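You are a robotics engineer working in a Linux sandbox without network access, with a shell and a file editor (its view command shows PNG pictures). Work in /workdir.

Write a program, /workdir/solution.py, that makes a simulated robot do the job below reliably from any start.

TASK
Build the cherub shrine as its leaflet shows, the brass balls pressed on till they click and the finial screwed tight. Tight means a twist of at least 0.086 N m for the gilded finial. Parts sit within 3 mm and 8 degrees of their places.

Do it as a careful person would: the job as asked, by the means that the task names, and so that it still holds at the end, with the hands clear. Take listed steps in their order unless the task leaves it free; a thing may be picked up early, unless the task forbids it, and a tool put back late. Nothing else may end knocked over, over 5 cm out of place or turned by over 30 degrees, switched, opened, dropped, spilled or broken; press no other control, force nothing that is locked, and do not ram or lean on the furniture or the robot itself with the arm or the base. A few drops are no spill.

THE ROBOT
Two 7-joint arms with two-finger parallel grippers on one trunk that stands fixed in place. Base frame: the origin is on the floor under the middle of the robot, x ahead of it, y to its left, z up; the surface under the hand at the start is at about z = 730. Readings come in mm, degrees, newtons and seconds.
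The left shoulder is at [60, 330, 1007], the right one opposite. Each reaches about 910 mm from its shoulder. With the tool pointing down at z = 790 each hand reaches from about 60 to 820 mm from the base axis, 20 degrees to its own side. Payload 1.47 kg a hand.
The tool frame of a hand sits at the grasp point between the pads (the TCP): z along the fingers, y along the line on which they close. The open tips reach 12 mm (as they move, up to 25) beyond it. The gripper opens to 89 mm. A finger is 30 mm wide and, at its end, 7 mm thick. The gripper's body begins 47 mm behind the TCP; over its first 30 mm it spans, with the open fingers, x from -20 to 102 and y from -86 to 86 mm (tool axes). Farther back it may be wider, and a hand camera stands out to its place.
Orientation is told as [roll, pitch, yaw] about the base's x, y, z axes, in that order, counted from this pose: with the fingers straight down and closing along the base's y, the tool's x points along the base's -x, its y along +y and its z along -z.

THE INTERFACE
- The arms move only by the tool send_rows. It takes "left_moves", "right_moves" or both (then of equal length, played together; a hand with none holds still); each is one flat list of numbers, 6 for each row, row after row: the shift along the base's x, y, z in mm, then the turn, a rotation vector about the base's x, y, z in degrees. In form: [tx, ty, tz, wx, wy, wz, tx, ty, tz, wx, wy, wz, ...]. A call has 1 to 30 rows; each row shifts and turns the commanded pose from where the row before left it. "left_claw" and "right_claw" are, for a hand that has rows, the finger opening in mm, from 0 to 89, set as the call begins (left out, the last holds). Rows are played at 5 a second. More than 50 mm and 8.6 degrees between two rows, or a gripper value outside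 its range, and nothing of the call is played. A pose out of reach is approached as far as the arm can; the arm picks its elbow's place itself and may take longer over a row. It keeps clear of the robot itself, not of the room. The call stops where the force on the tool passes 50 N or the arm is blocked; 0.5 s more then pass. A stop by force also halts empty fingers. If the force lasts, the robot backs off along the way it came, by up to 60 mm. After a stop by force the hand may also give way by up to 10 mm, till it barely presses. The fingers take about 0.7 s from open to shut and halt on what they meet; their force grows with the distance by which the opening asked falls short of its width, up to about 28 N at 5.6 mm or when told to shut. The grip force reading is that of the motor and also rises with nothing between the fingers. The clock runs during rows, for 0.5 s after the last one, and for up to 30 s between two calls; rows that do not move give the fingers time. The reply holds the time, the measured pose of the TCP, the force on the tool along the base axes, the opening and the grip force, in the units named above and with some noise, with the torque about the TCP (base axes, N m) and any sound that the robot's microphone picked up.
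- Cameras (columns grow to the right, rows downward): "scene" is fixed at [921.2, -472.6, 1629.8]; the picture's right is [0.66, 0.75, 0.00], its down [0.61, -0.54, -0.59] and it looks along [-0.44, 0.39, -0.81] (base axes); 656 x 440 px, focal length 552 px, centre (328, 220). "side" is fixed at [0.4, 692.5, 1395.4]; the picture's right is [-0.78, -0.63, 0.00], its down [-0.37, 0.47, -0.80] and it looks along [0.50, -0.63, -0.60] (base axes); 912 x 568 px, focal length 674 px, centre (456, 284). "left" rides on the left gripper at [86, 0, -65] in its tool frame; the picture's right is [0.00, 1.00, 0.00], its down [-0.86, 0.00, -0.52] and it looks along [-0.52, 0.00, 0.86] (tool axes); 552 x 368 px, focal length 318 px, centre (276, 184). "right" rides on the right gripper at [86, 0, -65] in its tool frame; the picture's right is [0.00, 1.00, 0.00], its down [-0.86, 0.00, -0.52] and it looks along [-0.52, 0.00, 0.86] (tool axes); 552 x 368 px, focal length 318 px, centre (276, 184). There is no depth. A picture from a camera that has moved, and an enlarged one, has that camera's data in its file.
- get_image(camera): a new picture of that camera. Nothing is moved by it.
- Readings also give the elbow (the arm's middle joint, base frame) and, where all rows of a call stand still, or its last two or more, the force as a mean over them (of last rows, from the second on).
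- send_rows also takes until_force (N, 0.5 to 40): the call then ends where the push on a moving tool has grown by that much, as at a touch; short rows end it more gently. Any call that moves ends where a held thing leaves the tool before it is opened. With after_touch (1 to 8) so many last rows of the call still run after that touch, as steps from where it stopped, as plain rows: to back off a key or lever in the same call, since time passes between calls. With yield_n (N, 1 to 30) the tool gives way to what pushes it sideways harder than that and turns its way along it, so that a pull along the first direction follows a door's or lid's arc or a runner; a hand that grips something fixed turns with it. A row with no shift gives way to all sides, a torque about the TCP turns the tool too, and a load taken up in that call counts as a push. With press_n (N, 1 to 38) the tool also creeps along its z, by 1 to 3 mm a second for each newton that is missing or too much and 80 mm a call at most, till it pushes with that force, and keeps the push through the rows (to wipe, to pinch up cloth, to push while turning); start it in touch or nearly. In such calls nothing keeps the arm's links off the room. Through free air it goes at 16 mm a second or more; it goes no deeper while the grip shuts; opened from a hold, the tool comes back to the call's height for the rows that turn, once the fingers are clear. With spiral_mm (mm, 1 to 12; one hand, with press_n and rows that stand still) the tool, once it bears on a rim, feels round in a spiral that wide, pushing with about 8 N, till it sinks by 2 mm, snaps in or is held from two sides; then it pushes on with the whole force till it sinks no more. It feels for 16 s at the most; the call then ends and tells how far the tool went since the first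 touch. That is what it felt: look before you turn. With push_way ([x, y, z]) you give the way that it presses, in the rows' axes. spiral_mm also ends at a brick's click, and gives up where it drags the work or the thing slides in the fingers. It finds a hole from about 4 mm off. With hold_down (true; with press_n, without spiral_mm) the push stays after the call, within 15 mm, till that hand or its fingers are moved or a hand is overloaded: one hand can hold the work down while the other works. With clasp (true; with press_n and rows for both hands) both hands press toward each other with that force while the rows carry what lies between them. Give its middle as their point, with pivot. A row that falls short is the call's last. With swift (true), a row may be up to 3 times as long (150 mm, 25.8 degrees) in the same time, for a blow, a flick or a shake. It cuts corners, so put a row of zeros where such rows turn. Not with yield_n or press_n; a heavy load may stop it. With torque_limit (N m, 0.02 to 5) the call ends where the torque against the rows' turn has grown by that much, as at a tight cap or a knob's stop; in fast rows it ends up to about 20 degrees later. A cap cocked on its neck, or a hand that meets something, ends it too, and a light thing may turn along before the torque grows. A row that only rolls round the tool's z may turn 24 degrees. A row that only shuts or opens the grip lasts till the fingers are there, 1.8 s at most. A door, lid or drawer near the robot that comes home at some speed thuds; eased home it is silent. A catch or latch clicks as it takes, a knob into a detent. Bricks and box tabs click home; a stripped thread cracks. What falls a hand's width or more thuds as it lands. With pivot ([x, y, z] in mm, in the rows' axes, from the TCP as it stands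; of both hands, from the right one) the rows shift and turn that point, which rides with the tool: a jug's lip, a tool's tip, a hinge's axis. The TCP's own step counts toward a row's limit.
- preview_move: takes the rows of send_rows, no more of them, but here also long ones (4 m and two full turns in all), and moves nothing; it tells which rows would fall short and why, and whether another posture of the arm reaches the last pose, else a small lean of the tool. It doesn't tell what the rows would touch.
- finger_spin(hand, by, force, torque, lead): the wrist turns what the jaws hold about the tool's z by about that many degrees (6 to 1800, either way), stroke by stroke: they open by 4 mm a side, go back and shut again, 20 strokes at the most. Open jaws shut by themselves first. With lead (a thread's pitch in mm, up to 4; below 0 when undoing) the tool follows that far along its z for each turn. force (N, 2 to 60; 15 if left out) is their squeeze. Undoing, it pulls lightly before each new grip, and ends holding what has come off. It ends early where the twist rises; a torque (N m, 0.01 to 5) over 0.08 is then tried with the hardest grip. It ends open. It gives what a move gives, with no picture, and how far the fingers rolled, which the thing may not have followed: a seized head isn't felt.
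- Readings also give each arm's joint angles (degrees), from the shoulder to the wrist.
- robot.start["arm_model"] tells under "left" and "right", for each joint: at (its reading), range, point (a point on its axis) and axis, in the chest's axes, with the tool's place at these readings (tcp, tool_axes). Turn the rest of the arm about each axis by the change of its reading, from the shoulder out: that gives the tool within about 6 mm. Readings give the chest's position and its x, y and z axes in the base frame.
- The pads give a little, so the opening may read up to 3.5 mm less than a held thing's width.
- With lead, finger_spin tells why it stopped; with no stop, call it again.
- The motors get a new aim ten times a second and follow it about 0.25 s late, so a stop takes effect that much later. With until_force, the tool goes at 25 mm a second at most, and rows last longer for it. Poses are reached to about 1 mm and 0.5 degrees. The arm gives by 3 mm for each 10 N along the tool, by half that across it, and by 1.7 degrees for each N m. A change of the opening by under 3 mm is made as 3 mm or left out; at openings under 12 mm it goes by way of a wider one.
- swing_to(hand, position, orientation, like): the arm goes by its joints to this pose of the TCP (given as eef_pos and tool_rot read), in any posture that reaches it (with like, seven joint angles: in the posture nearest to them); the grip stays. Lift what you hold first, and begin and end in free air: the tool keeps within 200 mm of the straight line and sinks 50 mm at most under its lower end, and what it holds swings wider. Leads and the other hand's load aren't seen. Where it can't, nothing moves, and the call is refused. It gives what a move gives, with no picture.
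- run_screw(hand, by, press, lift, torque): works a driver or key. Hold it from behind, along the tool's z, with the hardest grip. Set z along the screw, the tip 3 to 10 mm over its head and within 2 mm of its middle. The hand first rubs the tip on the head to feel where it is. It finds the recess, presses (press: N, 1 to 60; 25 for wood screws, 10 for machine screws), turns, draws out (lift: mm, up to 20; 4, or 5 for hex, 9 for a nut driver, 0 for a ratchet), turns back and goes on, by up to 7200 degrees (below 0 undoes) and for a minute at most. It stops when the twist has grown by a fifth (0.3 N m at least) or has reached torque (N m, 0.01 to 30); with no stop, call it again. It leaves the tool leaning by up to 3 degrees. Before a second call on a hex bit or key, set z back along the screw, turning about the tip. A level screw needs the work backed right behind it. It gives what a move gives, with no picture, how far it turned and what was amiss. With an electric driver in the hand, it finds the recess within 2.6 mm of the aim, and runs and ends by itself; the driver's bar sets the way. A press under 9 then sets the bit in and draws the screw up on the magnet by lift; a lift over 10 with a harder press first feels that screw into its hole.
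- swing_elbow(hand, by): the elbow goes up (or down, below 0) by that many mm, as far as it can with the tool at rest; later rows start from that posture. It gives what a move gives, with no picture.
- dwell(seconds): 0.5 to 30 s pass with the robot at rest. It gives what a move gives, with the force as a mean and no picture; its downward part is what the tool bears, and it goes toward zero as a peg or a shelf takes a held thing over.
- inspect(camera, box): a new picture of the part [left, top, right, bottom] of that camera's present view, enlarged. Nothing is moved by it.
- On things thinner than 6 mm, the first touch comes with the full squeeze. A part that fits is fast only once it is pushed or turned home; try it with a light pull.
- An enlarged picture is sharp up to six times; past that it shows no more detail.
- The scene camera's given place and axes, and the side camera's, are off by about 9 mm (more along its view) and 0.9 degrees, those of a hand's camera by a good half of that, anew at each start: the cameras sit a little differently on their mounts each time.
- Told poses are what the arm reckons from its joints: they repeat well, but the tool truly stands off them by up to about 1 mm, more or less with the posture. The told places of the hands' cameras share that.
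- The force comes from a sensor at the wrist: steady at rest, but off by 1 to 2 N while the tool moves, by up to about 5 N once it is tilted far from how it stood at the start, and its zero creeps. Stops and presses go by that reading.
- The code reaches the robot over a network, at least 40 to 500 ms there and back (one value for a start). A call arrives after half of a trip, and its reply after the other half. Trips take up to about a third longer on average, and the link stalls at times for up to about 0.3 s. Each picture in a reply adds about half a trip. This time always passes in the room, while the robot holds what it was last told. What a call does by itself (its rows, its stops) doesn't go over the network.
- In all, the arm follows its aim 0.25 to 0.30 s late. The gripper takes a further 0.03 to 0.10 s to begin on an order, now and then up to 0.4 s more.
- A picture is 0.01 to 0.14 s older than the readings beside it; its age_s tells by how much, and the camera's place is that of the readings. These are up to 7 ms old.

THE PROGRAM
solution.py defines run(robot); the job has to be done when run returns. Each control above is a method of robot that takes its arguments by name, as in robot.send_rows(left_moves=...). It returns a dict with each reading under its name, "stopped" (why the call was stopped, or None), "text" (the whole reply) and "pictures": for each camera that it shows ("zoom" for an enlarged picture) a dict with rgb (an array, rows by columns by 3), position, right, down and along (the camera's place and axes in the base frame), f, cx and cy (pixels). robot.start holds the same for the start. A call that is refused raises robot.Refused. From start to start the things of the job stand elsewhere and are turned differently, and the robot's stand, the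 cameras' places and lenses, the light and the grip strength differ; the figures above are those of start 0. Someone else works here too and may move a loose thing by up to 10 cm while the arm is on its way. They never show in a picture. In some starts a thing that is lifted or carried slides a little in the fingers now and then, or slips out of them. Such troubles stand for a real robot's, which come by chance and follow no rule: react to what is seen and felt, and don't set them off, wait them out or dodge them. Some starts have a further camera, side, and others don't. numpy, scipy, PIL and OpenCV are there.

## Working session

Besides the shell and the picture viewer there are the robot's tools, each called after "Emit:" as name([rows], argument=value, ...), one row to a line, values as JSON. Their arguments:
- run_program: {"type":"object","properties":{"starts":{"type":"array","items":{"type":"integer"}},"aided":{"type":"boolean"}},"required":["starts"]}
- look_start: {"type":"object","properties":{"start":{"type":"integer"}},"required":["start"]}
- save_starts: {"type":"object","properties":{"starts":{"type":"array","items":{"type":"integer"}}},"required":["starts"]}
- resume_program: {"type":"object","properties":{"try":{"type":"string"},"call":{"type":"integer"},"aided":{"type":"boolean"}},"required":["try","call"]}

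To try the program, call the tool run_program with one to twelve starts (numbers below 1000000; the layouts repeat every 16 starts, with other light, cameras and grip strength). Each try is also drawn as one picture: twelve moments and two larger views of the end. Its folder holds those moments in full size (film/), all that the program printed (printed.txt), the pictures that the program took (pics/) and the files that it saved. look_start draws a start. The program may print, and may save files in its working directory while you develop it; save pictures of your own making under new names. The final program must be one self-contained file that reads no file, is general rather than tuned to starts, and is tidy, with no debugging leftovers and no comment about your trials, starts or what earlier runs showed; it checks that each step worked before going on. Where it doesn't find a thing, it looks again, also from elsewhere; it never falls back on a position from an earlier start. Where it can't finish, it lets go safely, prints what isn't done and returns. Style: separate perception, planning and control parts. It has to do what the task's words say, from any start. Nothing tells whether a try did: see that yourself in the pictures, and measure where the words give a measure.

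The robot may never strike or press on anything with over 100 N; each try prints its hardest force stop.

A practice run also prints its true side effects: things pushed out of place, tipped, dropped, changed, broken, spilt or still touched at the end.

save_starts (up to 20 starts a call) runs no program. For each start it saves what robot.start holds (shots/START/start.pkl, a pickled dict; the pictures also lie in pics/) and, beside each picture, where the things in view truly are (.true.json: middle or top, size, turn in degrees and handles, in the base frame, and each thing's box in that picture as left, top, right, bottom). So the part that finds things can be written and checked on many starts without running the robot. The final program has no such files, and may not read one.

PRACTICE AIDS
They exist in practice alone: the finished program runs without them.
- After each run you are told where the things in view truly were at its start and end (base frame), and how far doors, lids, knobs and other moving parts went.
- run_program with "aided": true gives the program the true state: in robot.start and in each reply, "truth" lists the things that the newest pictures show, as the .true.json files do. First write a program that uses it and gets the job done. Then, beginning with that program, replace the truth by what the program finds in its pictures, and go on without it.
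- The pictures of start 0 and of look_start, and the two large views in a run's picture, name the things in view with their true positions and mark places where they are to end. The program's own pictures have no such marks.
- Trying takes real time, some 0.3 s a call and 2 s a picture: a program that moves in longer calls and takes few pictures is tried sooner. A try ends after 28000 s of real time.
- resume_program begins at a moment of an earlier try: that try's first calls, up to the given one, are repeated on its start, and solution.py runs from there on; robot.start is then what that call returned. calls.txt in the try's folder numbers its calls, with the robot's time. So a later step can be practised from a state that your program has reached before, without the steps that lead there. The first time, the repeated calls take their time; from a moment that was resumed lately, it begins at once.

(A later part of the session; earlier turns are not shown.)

```bash
cd /workdir; cat src/30_fit.py src/35_find.py
```

```text
# ---------------------------------------------------------------------------
# Perception: fitting a shape's edges to pictures
# ---------------------------------------------------------------------------

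OPPONENT = np.array([[0.33, 0.34, 0.33], [0.7, -0.7, 0.0], [0.4, 0.4, -0.8]], np.float32)


class View:
    """A picture with its camera.

    `doubt` is how far the camera may stand off its pose, and `cast` is the hue in which
    it shows the board.
    """

    def __init__(self, picture, pose, hiders=(), doubt=0.3, cast=(0, 0)):
        self.pose, self.hiders, self.doubt, self.cast = pose, list(hiders), doubt, cast
        self.focal = picture["f"]
        self.centre = np.array([picture["cx"], picture["cy"]]) - 0.5
        self.rgb = np.ascontiguousarray(picture["rgb"])

    @property
    def eye(self):
        return self.pose[:3, 3]

    def from_tool(self, mount, hiders=()):
        """The same picture, told in the frame of the tool that carries the camera."""
        view = copy.copy(self)
        view.pose, view.hiders, view.doubt = mount, list(hiders), 0
        return view

    def project(self, points):
        local = (points - self.eye) @ self.pose[:3, :3]
        return self.centre + self.focal * local[..., :2] / np.maximum(local[..., 2:], 1e-3)

    def contains(self, points, border=3):
        pixels = self.project(points)
        return ((pixels > border) & (pixels < np.array(self.rgb.shape[1::-1]) - 1 - border)).all(-1)

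    def pixel_size(self, point):
        return max((point - self.eye) @ self.pose[:3, 2], 60) / self.focal

    def on_level(self, pixels, z):
        """Where the rays through pixels meet a level plane."""
        rays = (pixels - self.centre) / self.focal @ self.pose[:3, :2].T + self.pose[:3, 2]
        return self.eye + rays * (z - self.eye[2]) / np.minimum(rays[..., 2:], -1e-3)

    def visible(self, points, bodies=()):
        seen = self.contains(points)
        for body in (*bodies, *self.hiders):
            if seen.any():
                seen[seen] = ~body.hides(points[seen], self.eye)
        return seen


@lru_cache(maxsize=24)
def slopes_of(view, blur):
    """A view's colour gradients at one scale, and the gradient that counts as a faint edge."""
    smooth = cv2.GaussianBlur(cv2.transform(view.rgb.astype(np.float32), OPPONENT), (0, 0), blur)
    across, down = (cv2.Sobel(smooth, -1, *order, scale=blur / 3) for order in ((1, 0), (0, 1)))
    grain = np.percentile(length(across[::7, ::7]), 35)
    return across, down, 2 * grain + 0.02 * smooth[..., 0] + 0.4


class Trace:
    """A body's visible edges in one view, and the picture's edges beside them."""

    def __init__(self, body, view, hiders=(), count=300):
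        self.view = view
        eye = transform(inverse(body.pose), view.eye)
        inside = view.contains(transform(body.pose, body.shape.contour(eye, 200)[0])).mean()
        points, ways, normals, self.spacing = body.shape.contour(eye, int(count / max(inside, 0.1)))
        lifted = transform(body.pose, points + 0.35 * normals)
        seen = view.visible(lifted, [body, *hiders])
        self.points, self.ways = points[seen], ways[seen]
        self.pixel = view.pixel_size(lifted[seen].mean(0) if seen.any() else body.middle)

    def search(self, pose, spread):
        """Finds the edges of the picture to both sides of each point."""
        view = self.view
        self.spread = max(spread, 0.9 * self.pixel)
        self.origins = transform(pose, self.points)
        ways = self.ways @ pose[:3, :3].T
        self.sides = unit(np.cross(ways, self.origins - view.eye))
        pixels = view.project(self.origins)
        along = unit(view.project(self.origins + ways) - pixels).astype(np.float32)[:, None, None]
        step = max(self.spread / 6, 0.7 * self.pixel)
        half = int(3 * self.spread / step) + 2
        offsets = np.arange(-half, half + 1) * step
        places = pixels[:, None] + (view.project(self.origins + self.sides) - pixels)[:, None] * offsets[:, None]
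        blur = 1.0 if step < 1.6 * self.pixel else 2.5
        across, down, faint = (interpolate(image, places) for image in slopes_of(view, blur))
        crossing = length(across * along[..., 1] - down * along[..., 0])
        skew = length(across * along[..., 0] + down * along[..., 1])
        before, here, after = crossing[:, :-2], crossing[:, 1:-1], crossing[:, 2:]
        peak = (here > before) & (here >= after)
        power = np.maximum(here ** 2 - 6 * skew[:, 1:-1] ** 2, 0) * peak
        self.quality = power / (here ** 2 + faint[:, 1:-1] ** 2)
        self.pull = self.quality * np.sqrt(np.minimum(here / faint[:, 1:-1], 9))
        self.offsets = offsets[1:-1] + peak * step * (after - before) / (4 * here - 2 * (before + after) + 1e-6)

    def _nearness(self, pose):
        gone = ((transform(pose, self.points) - self.origins) * self.sides).sum(1)
        gaps = self.offsets - gone[:, None]
        return gaps, np.exp(-0.5 * (gaps / self.spread) ** 2)

    def misses(self, pose):
        """For each point: the way to its likely edge, and the trust in that."""
        gaps, nearness = self._nearness(pose)
        weights = nearness * self.pull
        total = weights.sum(1)
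        return (weights * gaps).sum(1) / (total + 1e-9), total / (total + 0.4)

    def support(self, pose):
        """For each point: how well the picture has an edge there, from 0 to 1."""
        return (self._nearness(pose)[1] * self.quality).max(1, initial=0)


@dataclass
class Fit:
    """A fitted pose, the share of its edges that the pictures bear out, and their length."""

    pose: np.ndarray
    support: float
    extent: float

    @property
    def evidence(self):
        return (self.support - 0.35) * self.extent


def fit(body, views, slack, reach, hiders=(), axes=np.eye(4), count=300):
    """Moves a body till its edges lie on those in the views.

    `slack` is how far it is expected to be off: three shifts and three turns about its
    middle, in `axes`. Edges are sought from about `reach` away.
    """
    frame = axes.copy()
    frame[:3, 3] = body.middle
    spreads = np.geomspace(max(reach, 0.3), 0.25, 2 + int(np.log2(max(reach, 0.3) / 0.25)))
    doubts = np.r_[slack, np.repeat([view.doubt for view in views], 3)]
    prior = 1 / np.maximum(doubts, 1e-4) ** 2
    state, pose, traces = np.zeros(len(prior)), body.pose, []
    for stage, spread in enumerate(spreads):
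        if stage in (0, len(spreads) - 2):
            traces = [Trace(Body(body.shape, pose), view, hiders, count) for view in views]
        drifts = state[6:].reshape(-1, 3)
        for trace, drift in zip(traces, drifts):
            trace.search(shift(*drift) @ pose, spread)
        for _ in range(3):
            normal, pull = np.diag(prior), -prior * state
            for index, (trace, drift) in enumerate(zip(traces, drifts)):
                misses, trust = trace.misses(shift(*drift) @ pose)
                levers = np.radians(np.cross(trace.origins - frame[:3, 3], trace.sides))
                rows = np.c_[trace.sides @ frame[:3, :3], levers @ frame[:3, :3], trace.sides]
                weighted = rows.T * trust / (2 * trace.spread ** 2)
                own = np.r_[:6, 6 + 3 * index:9 + 3 * index]
                normal[np.ix_(own, own)] += weighted @ rows
                pull[own] += weighted @ misses
            state += np.linalg.solve(normal, pull)
            pose = frame @ shift(*state[:3]) @ turn(*state[3:6]) @ inverse(frame) @ body.pose
    extent = sum(len(trace.points) * trace.spacing for trace in traces)
    borne = sum(trace.support(shift(*drift) @ pose).sum() * trace.spacing
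                for trace, drift in zip(traces, state[6:].reshape(-1, 3)))
    return Fit(pose, borne / (extent + 2), extent)
# ---------------------------------------------------------------------------
# Perception: finding things by their colour and outline
# ---------------------------------------------------------------------------

TABLE_HUE = np.array([-0.245, -0.2])
COLOURS = ("table", "board", "brass", "red", "white", "dark", "print")


def hues_of(view):
    """How red, how yellow and how bright each pixel is, as logarithms."""
    red, green, blue = cv2.split(np.log(cv2.GaussianBlur(view.rgb.astype(np.float32), (0, 0), 1) + 8))
    return red - green, (red + green) / 2 - blue, np.maximum(red, green)


def colour_cast(view):
    """The board's hue in a picture that shows much of it and of the table."""
    bins = np.linspace(-0.6, 0.8, 141)
    counts = ndimage.gaussian_filter(np.histogram2d(*map(np.ravel, hues_of(view)[:2]), bins)[0], 1.5)
    paired = counts * ndimage.shift(counts, -100 * TABLE_HUE, order=1)
    return bins[list(np.unravel_index(paired.argmax(), paired.shape))] + 0.005


@lru_cache(maxsize=64)
def colours_of(view):
    """For each pixel, one bit for each of the COLOURS that it has."""
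    red, yellow, bright = hues_of(view)
    red, yellow = red - view.cast[0], yellow - view.cast[1]
    green, tan = red < -0.18, np.hypot(red, yellow) < 0.05
    ground = (bright + 0.2 * green)[green | tan]
    bright = bright - (np.percentile(ground[::9], 70) if len(ground) > 5000 else np.percentile(bright, 97))
    table, board = green & (bright > -1), tan & (bright > -0.7)
    cog = (red > 0.12) & (red > 0.55 * yellow)
    brass = (yellow > 0.15 - 0.2 * np.minimum(bright, 0)) & ~cog
    white = (yellow < -0.045) & (bright > -0.25) & ~green
    dark = ((bright < -0.65) | (yellow < -0.17) & (bright < -0.25)) & ~(table | brass | cog)
    masks = (table, board, brass, cog, white, dark, ~(table | board))
    return sum(mask.astype(np.uint8) << bit for bit, mask in enumerate(masks))


class Carving:
    """For the points of a grid over the table: in what share of the views each has a colour.

    Views in which a known body covers the point are left out.
    """

    def __init__(self, views, bodies, low, high, cell):
        self.views, self.low, self.cell = views, np.array(low, float), cell
        self.size = tuple(int(cells) + 1 for cells in (high - self.low) / cell)
        self.grid = self.low + cell * np.dstack(np.meshgrid(*map(np.arange, self.size)))
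        self._images = [cv2.merge([colours_of(view), self._cover(view, bodies)]) for view in views]
        self._layers = {}

    @staticmethod
    def _cover(view, bodies):
        """For each pixel, up to which height over the table a known body hides things."""
        cover = np.zeros(view.rgb.shape[:2], np.uint8)
        hulls = [transform(body.pose, hull) for body in (*bodies, *view.hiders) for hull in body.shape.hulls]
        for hull in sorted(hulls, key=lambda hull: hull[:, 2].max()):
            outline = cv2.convexHull(np.clip(view.project(hull), -9000, 9000).astype(np.int32))
            height = float(np.clip(hull[:, 2].max() - TABLE_HEIGHT, 0, 255))
            cv2.fillConvexPoly(cover, outline, height)
            cv2.polylines(cover, [outline], True, height, 4)
        return cover

    def layer(self, colour, z):
        height = round((z - TABLE_HEIGHT) / (1.5 * self.cell)) * 1.5 * self.cell
        if (colour, height) not in self._layers:
            hits, seen = np.zeros((2, *self.size[::-1]), np.uint8)
            plane = np.array([(self.cell, 0, self.low[0]), (0, self.cell, self.low[1]),
                              (0, 0, TABLE_HEIGHT + height), (0, 0, 1)])
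            for view, image in zip(self.views, self._images):
                lens = np.c_[view.focal * np.eye(3, 2), (*view.centre, 1)]
                colours, cover = cv2.split(cv2.warpPerspective(
                    image, lens @ inverse(view.pose)[:3] @ plane, self.size,
                    flags=cv2.INTER_NEAREST | cv2.WARP_INVERSE_MAP, borderValue=(0, 255)))
                free = cover <= int(np.clip(height - 2, 0, 254))
                seen += free
                hits += free & (colours >> COLOURS.index(colour))
            self._layers[colour, height] = hits / (seen + np.float32(0.2))
        return self._layers[colour, height]

    def share(self, colour, places, offsets):
        """For each place, the mean share of a colour at offsets from it (their z is absolute)."""
        cells = np.rint((places + offsets[:, None, :2] - self.low) / self.cell).astype(int)
        cells = np.clip(cells, 0, np.subtract(self.size, 1)) @ (1, self.size[0])
        return np.mean([self.layer(colour, z).take(row) for z, row in zip(offsets[:, 2], cells)], axis=0)


def resting(kind, rest):
    """The pose of a part that rests on the plane z = 0, its middle over the origin."""
    body = Body(kind.shape, turn(*rest))
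    return shift(*-body.middle[:2], -body.corners[:, 2].min()) @ body.pose


@lru_cache(maxsize=None)
def template(kind, rest):
    """Points on top of a resting part, near its outline, and points in the air just beside it."""
    body = Body(kind.shape, resting(kind, rest))
    high = body.bounds[1]
    step = 0.7 * (high[0] * high[1]) ** 0.25
    places = np.dstack(np.meshgrid(*[np.arange(-count, count + 1) * step for count in high[:2] // step + 3]))
    points = np.c_[places.reshape(-1, 2), np.full(places.size // 2, high[2])]
    falling = np.arange(len(points))
    while len(falling):
        room = body.distance(points[falling])
        points[falling, 2] -= np.maximum(room, 0) + 0.5
        falling = falling[(room > 0) & (points[falling, 2] > 0)]
    tops = points[:, 2].reshape(places.shape[:2])
    away, nearest = ndimage.distance_transform_edt(tops <= 0, return_indices=True)
    within = ndimage.distance_transform_edt(tops > 0)
    points = np.dstack([places, tops[tuple(nearest)]])
    return [np.random.default_rng(0).permutation(points[(depth > 0) & (depth < most)])[:70]
            for depth, most in ((within, 3), (away, 2))]


def distance_to(bodies, points):
    return np.min([body.distance(points, 30) for body in bodies], axis=0, initial=np.inf)


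def proposals(carving, kind, levels, allowed, yaws, least=0.28):
    """Poses at which a part would account for the colours seen, with scores up to 1.

    `allowed` tells for points on a level whether the part could rest there.
    """
    found = []
    for rest, level in itertools.product(kind.rests, levels):
        on, beside = template(kind, rest)
        patch = int(np.ptp(on[:, :2], axis=0).mean() * 0.7 / carving.cell) | 1
        seeds = cv2.blur(carving.layer(kind.colour, level + np.median(on[:, 2])), (patch, patch)) > 0.3
        places = carving.grid[seeds]
        places = places[allowed(np.c_[places, np.full(len(places), level)])]
        if not len(places):
            continue
        for yaw in [0] if kind.round and rest in (STANDING, UPENDED) else yaws:
            pose = shift(z=level) @ turn(z=yaw)
            scores = (carving.share(kind.colour, places, transform(pose, on))
                      - 0.8 * carving.share(kind.colour, places, transform(pose, beside)))
            while scores.max() > least:
                place = places[scores.argmax()]
                found.append((scores.max(), Thing(kind.shape, shift(*place) @ pose @ resting(kind, rest), kind)))
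                scores[length(places - place) < kind.shape.radius] = 0
    return found


@dataclass(eq=False)
class Thing(Body):
    """A body of a known kind, and how well the pictures bore it out."""

    kind: Kind
    support: float = 1.0

    def at(self, pose):
        return replace(self, pose=pose)

    def angle_to(self, pose):
        """By how much it is turned from a pose, as far as that can be told."""
        if not self.kind.round:
            return length(turn_between(self.pose, pose))
        angle = angle_between(self.pose[:3, 2], pose[:3, 2])
        return min(angle, 180 - angle) if self.kind.reversible else angle

    def is_like(self, other):
        swing = np.radians(self.angle_to(other.pose)) * self.shape.radius
        return self.kind is other.kind and max(swing, length(self.middle - other.middle)) < 10


def best_views(body, views, hiders, count):
    """The views that show most of a body, from different places."""
    points = body.corners[::len(body.shape.corners) // 40 + 1]
    points = body.middle + 0.8 * (points - body.middle)
    shares = [view.visible(points, hiders).mean() for view in views]
    ranked = sorted(zip(shares, views), key=lambda pair: -pair[0] ** 2 / pair[1].pixel_size(body.middle))
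    return [view for share, view in ranked if share > 0.1][:count]


def recognise(guesses, views, hiders, reach):
    """Fits each guess and gives the one that the edges bear out best, with its fit."""
    def fitted(thing, reach, views):
        swivel = np.degrees(reach / thing.shape.radius)
        lean = 0 if abs(thing.pose[2, 2]) > 0.999 else swivel / 2
        result = fit(thing, views, [reach, reach, 0.3, lean, lean, swivel], reach, hiders, count=160)
        return replace(thing, pose=result.pose, support=result.support), result

    rough = sorted((fitted(guess, reach, views[:3]) for guess in guesses), key=lambda pair: -pair[1].evidence)
    return max((fitted(thing, 0.7 * reach, views) for thing, _ in rough[:3]), key=lambda pair: pair[1].evidence)


def find(proposed, views, bodies, reach, most=np.inf):
    """Tries proposals against the pictures' edges, the likeliest first, and gives the things found."""
    proposed = sorted(proposed, key=lambda pair: -pair[0])
    things = []
    while proposed and len(things) < most:
        top, first = proposed[0]
        here = [length((thing.middle - first.middle)[:2]) < 0.7 * first.shape.radius for _, thing in proposed]
        guesses = []
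        for score, thing in itertools.compress(proposed, here):
            if score > 0.7 * top and not any(map(thing.is_like, guesses)):
                guesses.append(thing)
        proposed = [pair for pair, near in zip(proposed, here) if not near]
        hiders = [*bodies, *things]
        shown = best_views(first, views, hiders, 3 if first.shape.radius < 60 else 6)
        thing, result = recognise(guesses, shown, hiders, reach)
        if result.support > max(0.25, 0.78 - top) and result.extent > 4 * thing.shape.radius:
            things.append(thing)
            room = thing.distance(np.reshape([other.middle for _, other in proposed], (-1, 3)))
            proposed = list(itertools.compress(proposed, room > 7))
    return things
```

```bash
cd /workdir; cat src/40_scene.py src/50_arm.py
```

```text
# ---------------------------------------------------------------------------
# Perception: what stands where
# ---------------------------------------------------------------------------

LEVELS = (TABLE_HEIGHT, TABLE_HEIGHT + BOARD_THICKNESS)


def camera_mount(shots):
    """Where a hand's camera truly sits on it, from pictures of its fingers at known gaps."""
    poses, weights = [], []
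    for view, gap in shots:
        body = Body(joined(fingers(gap, shape=FINGER)), np.eye(4))
        for reach in (5, 2, 0.4):
            result = fit(body, [view.from_tool(CAMERA)], [3, 3, 3, 0.6, 0.6, 0.6], reach, count=700)
            body.pose = result.pose
        poses.append(np.r_[result.pose[:3, 3], turn_between(np.eye(4), result.pose)])
        weights.append(result.support ** 4)
    mean = np.average(poses, 0, weights)
    return inverse(shift(*mean[:3]) @ turn(*mean[3:])) @ CAMERA


def find_bench(down, ahead):
    """The scene with its board and its leaflet, from views down and ahead; None if they don't show both."""
    carving = Carving(down, [], (100, -800), (1300, 800), 8)
    boards = proposals(carving, BOARD, LEVELS[:1], lambda points: points[:, 0] < 900, range(-20, 21, 4))
    for board in find(boards, down, [], 8, most=1):
        def behind(points):
            return (abs(transform(inverse(board.pose), points)[:, :2] - (300, 0)) < (110, 300)).all(1)

        leaflets = proposals(carving, LEAFLET, LEVELS[:1], behind, range(-120, -59, 4), least=0.15)
        for leaflet in find(leaflets, down + ahead, [], 6, most=1):
            return Scene(board, leaflet)
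    return None


class Scene:
    """The bench, the loose parts, and the shrine: its plinth and the parts seated so far."""

    def __init__(self, board, leaflet):
        self.board, self.leaflet = board, leaflet
        self.table, self.stands, self.wall = (Body(shape, board.pose) for shape in (TABLE, STANDS, WALL))
        self.loose, self.shrine = [], []

    def bodies(self, without=()):
        bodies = (self.table, self.board, self.stands, self.wall, self.leaflet, *self.shrine, *self.loose)
        return [body for body in bodies if body not in without]

    def hiders(self, without=()):
        return self.bodies((self.table, self.wall, *without))

    def seat(self, step):
        """The step's part as it is to sit on the shrine."""
        host = step.host if step.host < len(self.shrine) else 0
        return Thing(step.kind.shape, self.shrine[host].pose @ inverse(STEPS[host].seat) @ step.seat, step.kind)

    def surplus(self, held=()):
        """For each kind, how many more of it are known than the steps to come need."""
        counts = Counter(thing.kind for thing in (*self.loose, *held))
        counts.subtract(step.kind for step in STEPS[len(self.shrine):])
        return counts

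    def take_stock(self, views, centre, radius):
        """Finds anew the loose parts within a radius of a point."""
        def within(points):
            return length((points - centre)[..., :2]) < radius

        def allowed(points):
            return (within(points) & (abs(distance_to([self.table, self.board], points)) < 6)
                    & (distance_to([self.board, self.leaflet, *self.shrine, *self.loose], points + 3 * UP) > 0)
                    & (self.wall.distance(points) > 40))

        self.loose = [thing for thing in self.loose if not within(thing.middle)]
        fallen = []
        for kind, pose in IN_STANDS:
            guess = Thing(kind.shape, self.board.pose @ pose, kind)
            if within(guess.middle) and self.surplus()[kind] < 0:
                self.loose += find([(0.38, guess)], views, self.hiders(), 4)
        low, high = self.table.bounds
        low, high = np.maximum(low - 80, centre - radius - 120)[:2], np.minimum(high + 80, centre + radius + 120)[:2]
        for kinds, cell, turns in ((LARGE, 4, 10), (SMALL, 2, 20)):
            carving = Carving(views, [self.leaflet, *self.shrine, *self.loose], low, high, cell)
            needed = {step.kind for step in STEPS[len(self.shrine):]}
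            proposed = [pair for kind in kinds if kind in needed
                        for pair in proposals(carving, kind, LEVELS, allowed, range(0, 360, turns))]
            self.loose += find(proposed, views, self.hiders(), 1.25 * cell)
        plinths = [thing for thing in self.loose if thing.kind is PLINTH]
        if plinths:
            self.shrine = [max(plinths, key=lambda thing: thing.support)]
            self.loose = [thing for thing in self.loose if thing not in plinths]
# ---------------------------------------------------------------------------
# Planning: the arms' kinematics and the room that they need
# ---------------------------------------------------------------------------


def signed_angle(first, second, axis):
    return np.degrees(np.arctan2((np.cross(first, second) * axis).sum(-1), (first * second).sum(-1)))


def carried_balls(tools, balls):
    """Balls given in the tool's frame, as they stand at each of many tool poses."""
    placed = np.empty((len(tools), len(balls), 4))
    placed[..., :3] = balls[:, :3] @ tools[:, :3, :3].transpose(0, 2, 1) + tools[:, None, :3, 3]
    placed[..., 3] = balls[:, 3]
    return placed


def clearance(balls, bodies, enough):
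    """For each set of balls, the least room to any of the bodies, up to `enough`."""
    room = np.full(len(balls), float(enough))
    if not len(balls):
        return room
    flat = balls.reshape(-1, 4)
    x, y, z, radius = np.ascontiguousarray(flat.T)
    radius = radius + enough
    lows, highs = (x - radius, y - radius, z - radius), (x + radius, y + radius)
    for body in bodies:
        low, high = body.bounds
        near = np.flatnonzero((lows[2] < high[2]) & (lows[0] < high[0]) & (lows[1] < high[1])
                              & (highs[0] > low[0]) & (highs[1] > low[1]))
        if len(near):
            gaps = body.distance(flat[near, :3], radius[near]) - flat[near, 3]
            np.minimum.at(room, near // balls.shape[1], gaps)
    return room


class Arm:
    """One arm's kinematics. All methods work on many poses or postures at once."""

    FOLDED = np.array([[0, 0, 0, 180, 0, 0, 0]])

    def __init__(self, side, start):
        model = start["arm_model"][side]
        chest, tool = np.eye(4), np.eye(4)
        chest[:3] = np.c_[np.transpose(start["chest axes"]), start["chest position"]]
        tool[:3] = np.c_[np.transpose(model["tool_axes"]), model["tcp"]]
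        axes, points = unit(model["axis"]) @ chest[:3, :3].T, transform(chest, model["point"])
        self.side, self.limits = side, np.transpose(model["range"])
        self._given, self._tool = np.array(model["at"]), chest @ tool
        self._twists = np.zeros((7, 4, 4))
        self._twists[:, :3, :3] = np.cross(np.eye(3), axes[:, None])
        self._twists[:, :3, 3] = np.cross(points, axes)

        folded = np.concatenate(self._links(self.FOLDED))
        axes = np.einsum("jab,jb->ja", folded[:, :3, :3], axes)
        self.shoulder, elbow, wrist = (transform(folded[joint], points[joint]) for joint in (1, 3, 5))
        tool = folded[6] @ self._tool
        self._signs = np.sign(axes[range(7), (2, 1, 2, 1, 2, 1, 2)]) * (1, 1, 1, -1, -1, 1, -1)
        self._upper, self._lower, self._last = np.diff([self.shoulder, elbow, wrist, tool[:3, 3]], axis=0) @ (1, 0, 1j)
        self._roll = signed_angle(np.array([0, 1, 0]), tool[:3, 1], -UP)
        covers = {1: [(self.shoulder + (0, 0, z), 85) for z in (100, 200)],
                  3: [(elbow, 95), (elbow + (70, 0, -50), 65), (wrist + (0, 0, 200), 65), (wrist + (0, 0, 120), 70)],
                  4: [(wrist + (0, 40 * side, z), 52) for side in SIDES for z in (0, 60)],
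                  5: [(wrist + (self._last.real, 0, z), 55) for z in (0, -35)]}
        self._covers = {joint: np.array([(*transform(inverse(folded[joint]), centre), radius)
                                         for centre, radius in balls]) for joint, balls in covers.items()}

        self.outward = np.sign(self.shoulder[1])
        self.rest = shift(285, 425 * self.outward, 1130) @ turn(z=180) @ DOWN
        self.column = Body(Shape(rod(80, -400, -105)), shift(*self.shoulder))
        hand = carried_balls(self.rest[None], np.array([(0, 0, -10, 65), (30, 0, -110, 100)]))[0]
        balls = np.r_[self.balls(self.postures(self.rest[None])[0])[0], hand]
        half_circle = oval(2, 2)[np.r_[-6:7]]
        self.parked = Body(Shape(*[Lathe(ball[3] * half_circle, shift(*ball[:3]), sides=8) for ball in balls]), np.eye(4))

    def _links(self, postures):
        angles = np.radians(postures - self._given).T[..., None, None]
        turns = (np.eye(4) + np.sin(angle) * twist + (1 - np.cos(angle)) * (twist @ twist)
                 for angle, twist in zip(angles, self._twists))
        return list(itertools.accumulate(turns, np.matmul))

    def tools(self, postures):
        return self._links(postures)[6] @ self._tool

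    def balls(self, postures):
        links = self._links(postures)
        return np.concatenate([carried_balls(links[joint], balls) for joint, balls in self._covers.items()], 1)

    def _reach(self, tools, rolls):
        """The arm, its elbow straight up, when the wrist's hinge lies at given angles round the tool.

        Gives how far the hinge is from square to the forearm, and the arm's directions.
        """
        (x, y, along), cos, sin = tools[:, :3, :3].transpose(2, 0, 1), np.cos(rolls)[..., None], np.sin(rolls)[..., None]
        hinge = cos * y + sin * x
        wrist = tools[:, :3, 3] - self.shoulder + self._last.imag * along + self._last.real * (cos * x - sin * y)
        aim = np.hypot(wrist[..., 0], wrist[..., 1]) + 1j * wrist[..., 2]
        outward = wrist * (1, 1, 0) / aim.real[..., None]
        upper, lower = abs(self._upper), abs(self._lower)
        bend = np.arccos(np.clip((abs(aim) ** 2 + upper ** 2 - lower ** 2) / (2 * upper * abs(aim)), -1, 1))
        elbow = upper * np.exp(1j * (np.angle(aim) + bend))
        rise = np.angle((aim - elbow) / self._lower)
        forearm = np.sin(rise)[..., None] * outward - np.cos(rise)[..., None] * UP
        return (forearm * hinge).sum(-1), (outward, bend, elbow, rise, forearm, hinge)

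    def postures(self, tools):
        """The postures that reach the poses, and how many degrees each keeps from the joints'
        limits, from full stretch and from a locked wrist."""
        step, along = np.pi / 6, tools[:, :3, 2]
        skews, (outward, *_, hinge) = self._reach(tools, step * np.arange(13)[:, None])
        level = np.cross(outward, hinge)[:-1, :, 2] + 2
        crossings = np.diff(np.sign(skews), axis=0)
        rolls = step * (np.argmax([level * (crossings > 0), level * (crossings < 0)], axis=1) + 0.5)
        for span in (step / 2, step / 10, step / 50):
            before, after = self._reach(tools, np.array([rolls - span, rolls + span]))[0]
            slope = (after - before) / (2 * span) + 1e-9
            rolls -= np.clip((before + after) / (2 * slope), -2 * span, 2 * span)
        skews, (outward, bend, elbow, rise, forearm, hinge) = self._reach(tools, rolls)
        lean = np.angle(elbow / self._upper, deg=True)
        angles = np.stack([np.angle(outward @ (1, 1j, 0), deg=True), -lean, 0 * lean, np.degrees(rise) - lean,
                           signed_angle(np.cross(UP, outward), hinge, forearm), signed_angle(forearm, along, hinge),
                           np.degrees(rolls) - self._roll], -1)
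        postures = (self.FOLDED + angles * self._signs + 180) % 360 - 180
        spare = np.min([(postures - self.limits[0]).min(-1), (self.limits[1] - postures).min(-1),
                        2 * np.degrees(bend), 2 * np.degrees(abs(slope)) - 5, 100 - 2e4 * abs(skews)], axis=0)
        best = (np.minimum(spare, 15) - 0.05 * abs(postures[..., 4])).argmax(0), range(len(tools))
        return postures[best], spare[best]

    def within_reach(self, tools):
        """The poses, drawn toward the shoulder by up to 40 mm where the arm would be overstretched."""
        root = tools[:, :3, 3] + self._last.imag * tools[:, :3, 2] - self.shoulder
        across = unit(np.cross(tools[:, :3, 2], np.cross(root, tools[:, :3, 2])))
        excess = length(root - self._last.real * across) - abs(self._upper) - abs(self._lower) + 5
        drawn = tools.copy()
        drawn[:, :3, 3] -= np.clip(1.1 * excess, 0, 40)[:, None] * unit(root * (1, 1, 0))
        return drawn
```

```bash
cd /workdir; cat src/55_grasp.py src/58_route.py
```

```text
# ---------------------------------------------------------------------------
# Planning: grasps, and the moves that bring a part to its seat
# ---------------------------------------------------------------------------

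TILTS = np.arange(-150, 151, 7.5)
STANDOFF = 70.0
LIFT = 30.0
REGRASP_COST = 25.0


@dataclass(eq=False)
class Grasp:
    """The tool's pose in a part's frame, and the width that it holds."""

    tool: np.ndarray
    width: float
    cost: float

    @property
    def opening(self):
        return min(self.width + 11, WIDEST)


@lru_cache(maxsize=None)
def grasps_of(kind):
    grasps = []
    for grip in kind.grips:
        pads = [(0, depth) for depth in grip.depths] + [(side * aside, grip.depths[-1]) for aside in grip.asides for side in SIDES]
        for flip, (aside, depth) in itertools.product([0] if kind.round else [0, 180], pads):
            tools = (shift(*grip.centre) @ turn(*grip.turned) @ turn(z=flip) @ DOWN @ [turn(y=tilt) for tilt in TILTS]
                     @ shift(aside, 0, depth - tip_reach(grip.width)))
            room = clearance(carried_balls(tools, hand_balls(grip.width + 5)), [Body(kind.shape, np.eye(4))], 1)
            cost = grip.cost + 0.4 * (grip.depths[0] - depth + abs(aside))
            grasps += [Grasp(tool, grip.width, cost) for tool in tools[room > 0.7]]
    return grasps


def equivalents(thing):
    """The poses that a part can be said to have, given its symmetry and the panel's play in a slot."""
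    if thing.kind is PANEL:
        return thing.pose @ [turned(np.eye(4), (lean, 0, 0), 100 * UP) for lean in (0, -2, 2)]
    if not thing.kind.round:
        return thing.pose[None]
    poses = []
    for pose in [thing.pose, thing.pose @ turned(np.eye(4), (180, 0, 0), thing.shape.middle)][:1 + thing.kind.reversible]:
        row, step = (0, 15) if abs(pose[2, 2]) > 0.9 else (2, 180)
        first = np.degrees(np.arctan2(pose[row, 1], pose[row, 0]))
        poses += [pose @ turn(z=first + spin) for spin in range(0, 360, step)]
    return np.array(poses)


def leanings(thing):
    """The poses in which a part can be let go so that it comes to stand as it does.

    A round part may lean on its rim, since it rights itself.
    """
    if not thing.kind.round or abs(thing.pose[2, 2]) < 0.9:
        return equivalents(thing)
    corners = thing.shape.corners
    rim = corners[corners[:, 2] < 0.1, 0].max()
    most = min(24, 0.6 * np.degrees(np.arctan2(rim, thing.shape.middle[2])))
    return np.concatenate([equivalents(thing) @ turned(np.eye(4), (0, side * most, 0), np.array([side * rim, 0, 0]))
                           for side in (0, *SIDES)])


def robot_bodies(arm, arms):
    """What of the robot is in an arm's way while the other arm rests."""
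    return [each.column for each in arms] + [each.parked for each in arms if each is not arm]


def strain(spare):
    """The cost of coming near the end of an arm's range."""
    return np.where(spare > 3, 60 / np.clip(spare, 3, 30) - 2, np.inf)


def access(arm, kind, poses, bodies, sunk):
    """For each grasp of a part: the least cost of the arm's holding it at one of the poses, and the tool's pose.

    The hand comes or goes along its fingers when empty. With the part it goes straight up or
    down, at least as far as the part is `sunk` into its seat.
    """
    grasps = grasps_of(kind)
    askew = abs(abs(poses[:, 2, 2]) - abs(poses[0, 2, 2])) > 1e-4
    tools = poses @ np.array([grasp.tool for grasp in grasps])[:, None]
    openings = np.repeat([grasp.opening for grasp in grasps], tools.shape[1])
    flat = tools.reshape(-1, 4, 4)
    lean = angle_between(flat[:, :3, 2], -UP)
    spares, rooms, stance = np.full(len(flat), 90.0), np.where(lean < 65, 8.0, 0), np.zeros((len(flat), 7))
    for back, up in ((0, 0), (STANDOFF, 0), (0, sunk + LIFT), (0, sunk + 3), (10, 0), (30, 0)):
        live = np.flatnonzero((rooms > 0.8) & (spares > 3))
        poses = shift(z=up) @ flat[live] @ shift(z=-back)
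        if max(back, up - sunk) > 10:
            poses = arm.within_reach(poses)
        postures, spare = arm.postures(poses)
        if not back + up:
            stance[live] = postures
        spares[live] = np.minimum(spares[live], spare * (abs(postures - stance[live]).max(1) < 45))
        for opening in set(openings[live]):
            same = (openings[live] == opening) & (spares[live] > 3)
            balls = np.concatenate([carried_balls(poses[same], hand_balls(opening)), arm.balls(postures[same])], 1)
            room = clearance(balls, bodies, 8) if back + up else 8.0 * (clearance(balls, bodies, 1) > 0.8)
            rooms[live[same]] = np.minimum(rooms[live[same]], room)
    costs = np.where(rooms > 0.8, 0.1 * lean + strain(spares) + 24 / np.maximum(rooms, 0.8) - 3, np.inf)
    costs = costs.reshape(tools.shape[:2]) + 3 * askew
    return costs.min(1), tools[range(len(tools)), costs.argmin(1)]


@dataclass
class Move:
    """One arm takes a part and leaves it as `goal`."""

    cost: float
    arm: Arm
    thing: Thing
    goal: Thing
    grasp: Grasp
    pick: np.ndarray
    place: np.ndarray


def free_places(scene, thing, count):
    """Places on the board, apart from each other, with room to set a part down and take it again."""
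    margin = 0.7 * thing.shape.radius + 25
    axes = [np.arange(-half + margin, half - margin, 12) for half in BOARD.shape.high[:2]]
    places = transform(scene.board.pose, np.stack(np.meshgrid(*axes, 0), -1).reshape(-1, 3))
    others = scene.hiders([scene.board, thing])
    room = np.min([body.distance(places + 8 * UP, 1) for body in others], axis=0) - 0.8 * thing.shape.radius
    others += [scene.seat(step) for step in STEPS[len(scene.shrine):]]
    headroom = np.min([body.distance(places + 120 * UP, 1) for body in others], axis=0)
    merits = np.minimum(room, 50) + 0.4 * np.minimum(headroom, 150) - 0.08 * length(places[:, :2] - (470, 0))
    merits[room < 12] = -np.inf
    chosen = []
    while len(chosen) < count and np.isfinite(merits.max()):
        chosen.append(places[merits.argmax()])
        merits[length(places - chosen[-1]) < 110] = -np.inf
    return chosen


class Planner:
    """Finds the moves that bring a part to a seat, in the scene as it stands."""

    def __init__(self, scene, arms, seat):
        self.scene, self.arms, self.seat, self._known = scene, arms, seat, {}

    def _access(self, arm, part, thing, variants):
        if (arm, thing, variants) not in self._known:
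            bodies = self.scene.bodies([part]) + robot_bodies(arm, self.arms)
            costs, tools = access(arm, thing.kind, variants(thing), bodies, thing.kind.engagement if thing is self.seat else STAND_DEPTH)
            if thing is self.seat:
                lean = angle_between(tools[:, :3, 2], -UP)
                costs += 0.012 * lean ** 2
                off_axis = length((tools[:, :3, 3] - thing.middle)[:, :2])
                most = {FINIAL: 2, BALL: 16}.get(thing.kind, np.inf)
                costs[np.maximum(lean, off_axis) > most] = np.inf
            self._known[arm, thing, variants] = costs, tools
        return self._known[arm, thing, variants]

    def move(self, part, start, goal):
        """The cheapest single move of a part from one pose to another."""
        grasps, moves = grasps_of(part.kind), []
        for arm in self.arms:
            taking, picks = self._access(arm, part, start, equivalents)
            leaving, places = self._access(arm, part, goal, equivalents if goal is self.seat else leanings)
            costs = taking + leaving + [grasp.cost for grasp in grasps]
            best = costs.argmin()
            moves.append(Move(costs[best], arm, start, goal, grasps[best], picks[best], places[best]))
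        return min(moves, key=lambda move: move.cost)

    def stopovers(self, part, rest):
        """The part as it could be set down on the way."""
        yaws = [0] if part.kind.round and rest == STANDING else range(0, 360, 45)
        return [part.at(shift(*place) @ turn(z=yaw) @ resting(part.kind, rest))
                for place in free_places(self.scene, part, 3) for yaw in yaws]

    def first_move(self, parts):
        """The first move on the cheapest way of any of the parts to the seat, with the whole way's cost."""
        remaining = {self.seat: 0.0}

        def onward(part, start):
            moves = [self.move(part, start, goal) for goal, cost in remaining.items() if np.isfinite(cost)]
            return min((replace(move, cost=move.cost + remaining[move.goal]) for move in moves), key=lambda move: move.cost)

        for hops, rest in enumerate((STANDING, LYING, None), 1):
            best = min((onward(part, part) for part in parts), key=lambda move: move.cost)
            if best.cost < hops * (REGRASP_COST + 8) or rest not in self.seat.kind.rests:
                return best
            remaining.update({stopover: REGRASP_COST + onward(best.thing, stopover).cost
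                              for stopover in self.stopovers(best.thing, rest)})


def tool_for(held, goal, near):
    """The tool's pose, close to `near`, that brings a part held in its frame to a goal."""
    if not held.kind.round:
        return goal.pose @ inverse(held.pose)
    axis, wanted = (near @ held.pose)[:3, 2], goal.pose[:3, 2]
    tool = turned(near, unit(np.cross(axis, wanted)) * angle_between(axis, wanted))
    return shift(*goal.middle - transform(tool, held.middle)) @ tool
# ---------------------------------------------------------------------------
# Planning: ways through free air, and places to look from
# ---------------------------------------------------------------------------

MARGIN = 25.0


def load_balls(gap, held):
    """Balls that cover the hand and the part in it, in the tool's frame."""
    if held is None:
        return hand_balls(round(gap))
    axes = [np.linspace(low, high, int((high - low) / 30) + 2) for low, high in zip(held.shape.low, held.shape.high)]
    points = transform(held.pose, np.stack(np.meshgrid(*axes), -1).reshape(-1, 3))
    return np.r_[hand_balls(round(gap)), np.c_[points, np.ones(len(points))]]


def room_at(arm, postures, load, bodies):
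    balls = np.concatenate([carried_balls(arm.tools(postures), load), arm.balls(postures)], 1)
    return clearance(balls, bodies, MARGIN)


def swing_is_clear(arm, start, end, load, bodies, margin):
    """Whether the joints can go straight from one posture to another; near its ends the way may be tight."""
    postures = np.linspace(start, end, int(abs(end - start) @ (5, 5, 3, 4, 2, 2, 1) / 6) + 3)
    places, room = arm.tools(postures)[:, :3, 3], room_at(arm, postures, load, bodies)
    needed = np.min([room[index] + 0.2 * length(places - places[index]) for index in (0, -1)], axis=0)
    bulge = length(places - np.linspace(places[0], places[-1], len(places))).max()
    sag = places[[0, -1], 2].min() - places[:, 2].min()
    return bulge < 170 and sag < 35 and (room > 0.85 * np.minimum(needed, margin) - 1).all()


def route(arm, start, goal, load, bodies, margin=MARGIN):
    """The poses through which an arm can swing from a posture to a goal, or None."""
    here = arm.tools(start[None])[0]
    halfway = arm.tools((start + arm.postures(goal[None])[0]) / 2)[0]
    poses = [here, goal]
    for pose, up, inward in itertools.product((here, goal, halfway), (0, 40, 90, 160, 250), (-90, 0, 70, 160)):
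        poses.append(shift(*up * UP + inward * unit((arm.shoulder - pose[:3, 3]) * (1, 1, 0))) @ pose)
    poses += [pose @ shift(z=-back) for pose in (here, goal) for back in (60, 130)]
    poses = np.array(poses + [arm.rest])
    postures, spare = arm.postures(poses)
    postures[0] = start
    usable = (spare > 3) & (room_at(arm, postures, load, bodies) >= margin) | (np.arange(len(poses)) < 2)
    poses, postures = poses[usable], postures[usable]
    places = poses[:, :3, 3]
    times = 1.3 + abs(postures[:, None] - postures).max(-1) / 55 + length(places[:, None] - places) / 200
    checked = set()
    while True:
        totals, next_of = csgraph.dijkstra(times, indices=1, return_predecessors=True)
        if np.isinf(totals[0]):
            return route(arm, start, goal, load, bodies, 0.45 * margin) if margin > 10 else None
        stops = [0]
        while stops[-1] != 1:
            stops.append(next_of[stops[-1]])
        for leg in zip(stops, stops[1:]):
            if leg not in checked and not swing_is_clear(arm, *postures[list(leg)], load, bodies, margin):
                times[leg] = times[leg[::-1]] = np.inf
                break
            checked.add(leg)
        else:
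            return poses[stops[1:]]


def viewpoint(arm, start, point, distance, load, bodies, earlier=()):
    """The cost and the tool's pose of the best look down at a point, from elsewhere than the earlier eyes."""
    slants = [(0, 0)] + list(itertools.product((15, 30, 45), range(0, 360, 45)))
    cameras = np.array([shift(*point) @ turn(z=bearing) @ turn(y=slant) @ turn(z=roll - bearing) @ DOWN @ shift(z=-distance)
                        for slant, bearing in slants for roll in range(0, 360, 30)])
    tools, eyes = cameras @ inverse(CAMERA), cameras[:, :3, 3]
    postures, spare = arm.postures(tools)
    costs = strain(spare) + 0.2 * angle_between(eyes - point, UP) + abs(postures - start).max(1) / 55
    for eye in earlier:
        costs += 0.6 * np.maximum(30 - angle_between(eyes - point, eye - point), 0)
    sights = np.linspace(point + 40 * unit(eyes - point), eyes, 12, axis=1)
    costs += 15 - clearance(np.dstack([sights, np.zeros(sights.shape[:2])]), bodies, 15)
    costs[room_at(arm, postures, load, bodies) < MARGIN] = np.inf
    return costs.min(), tools[costs.argmin()]
```

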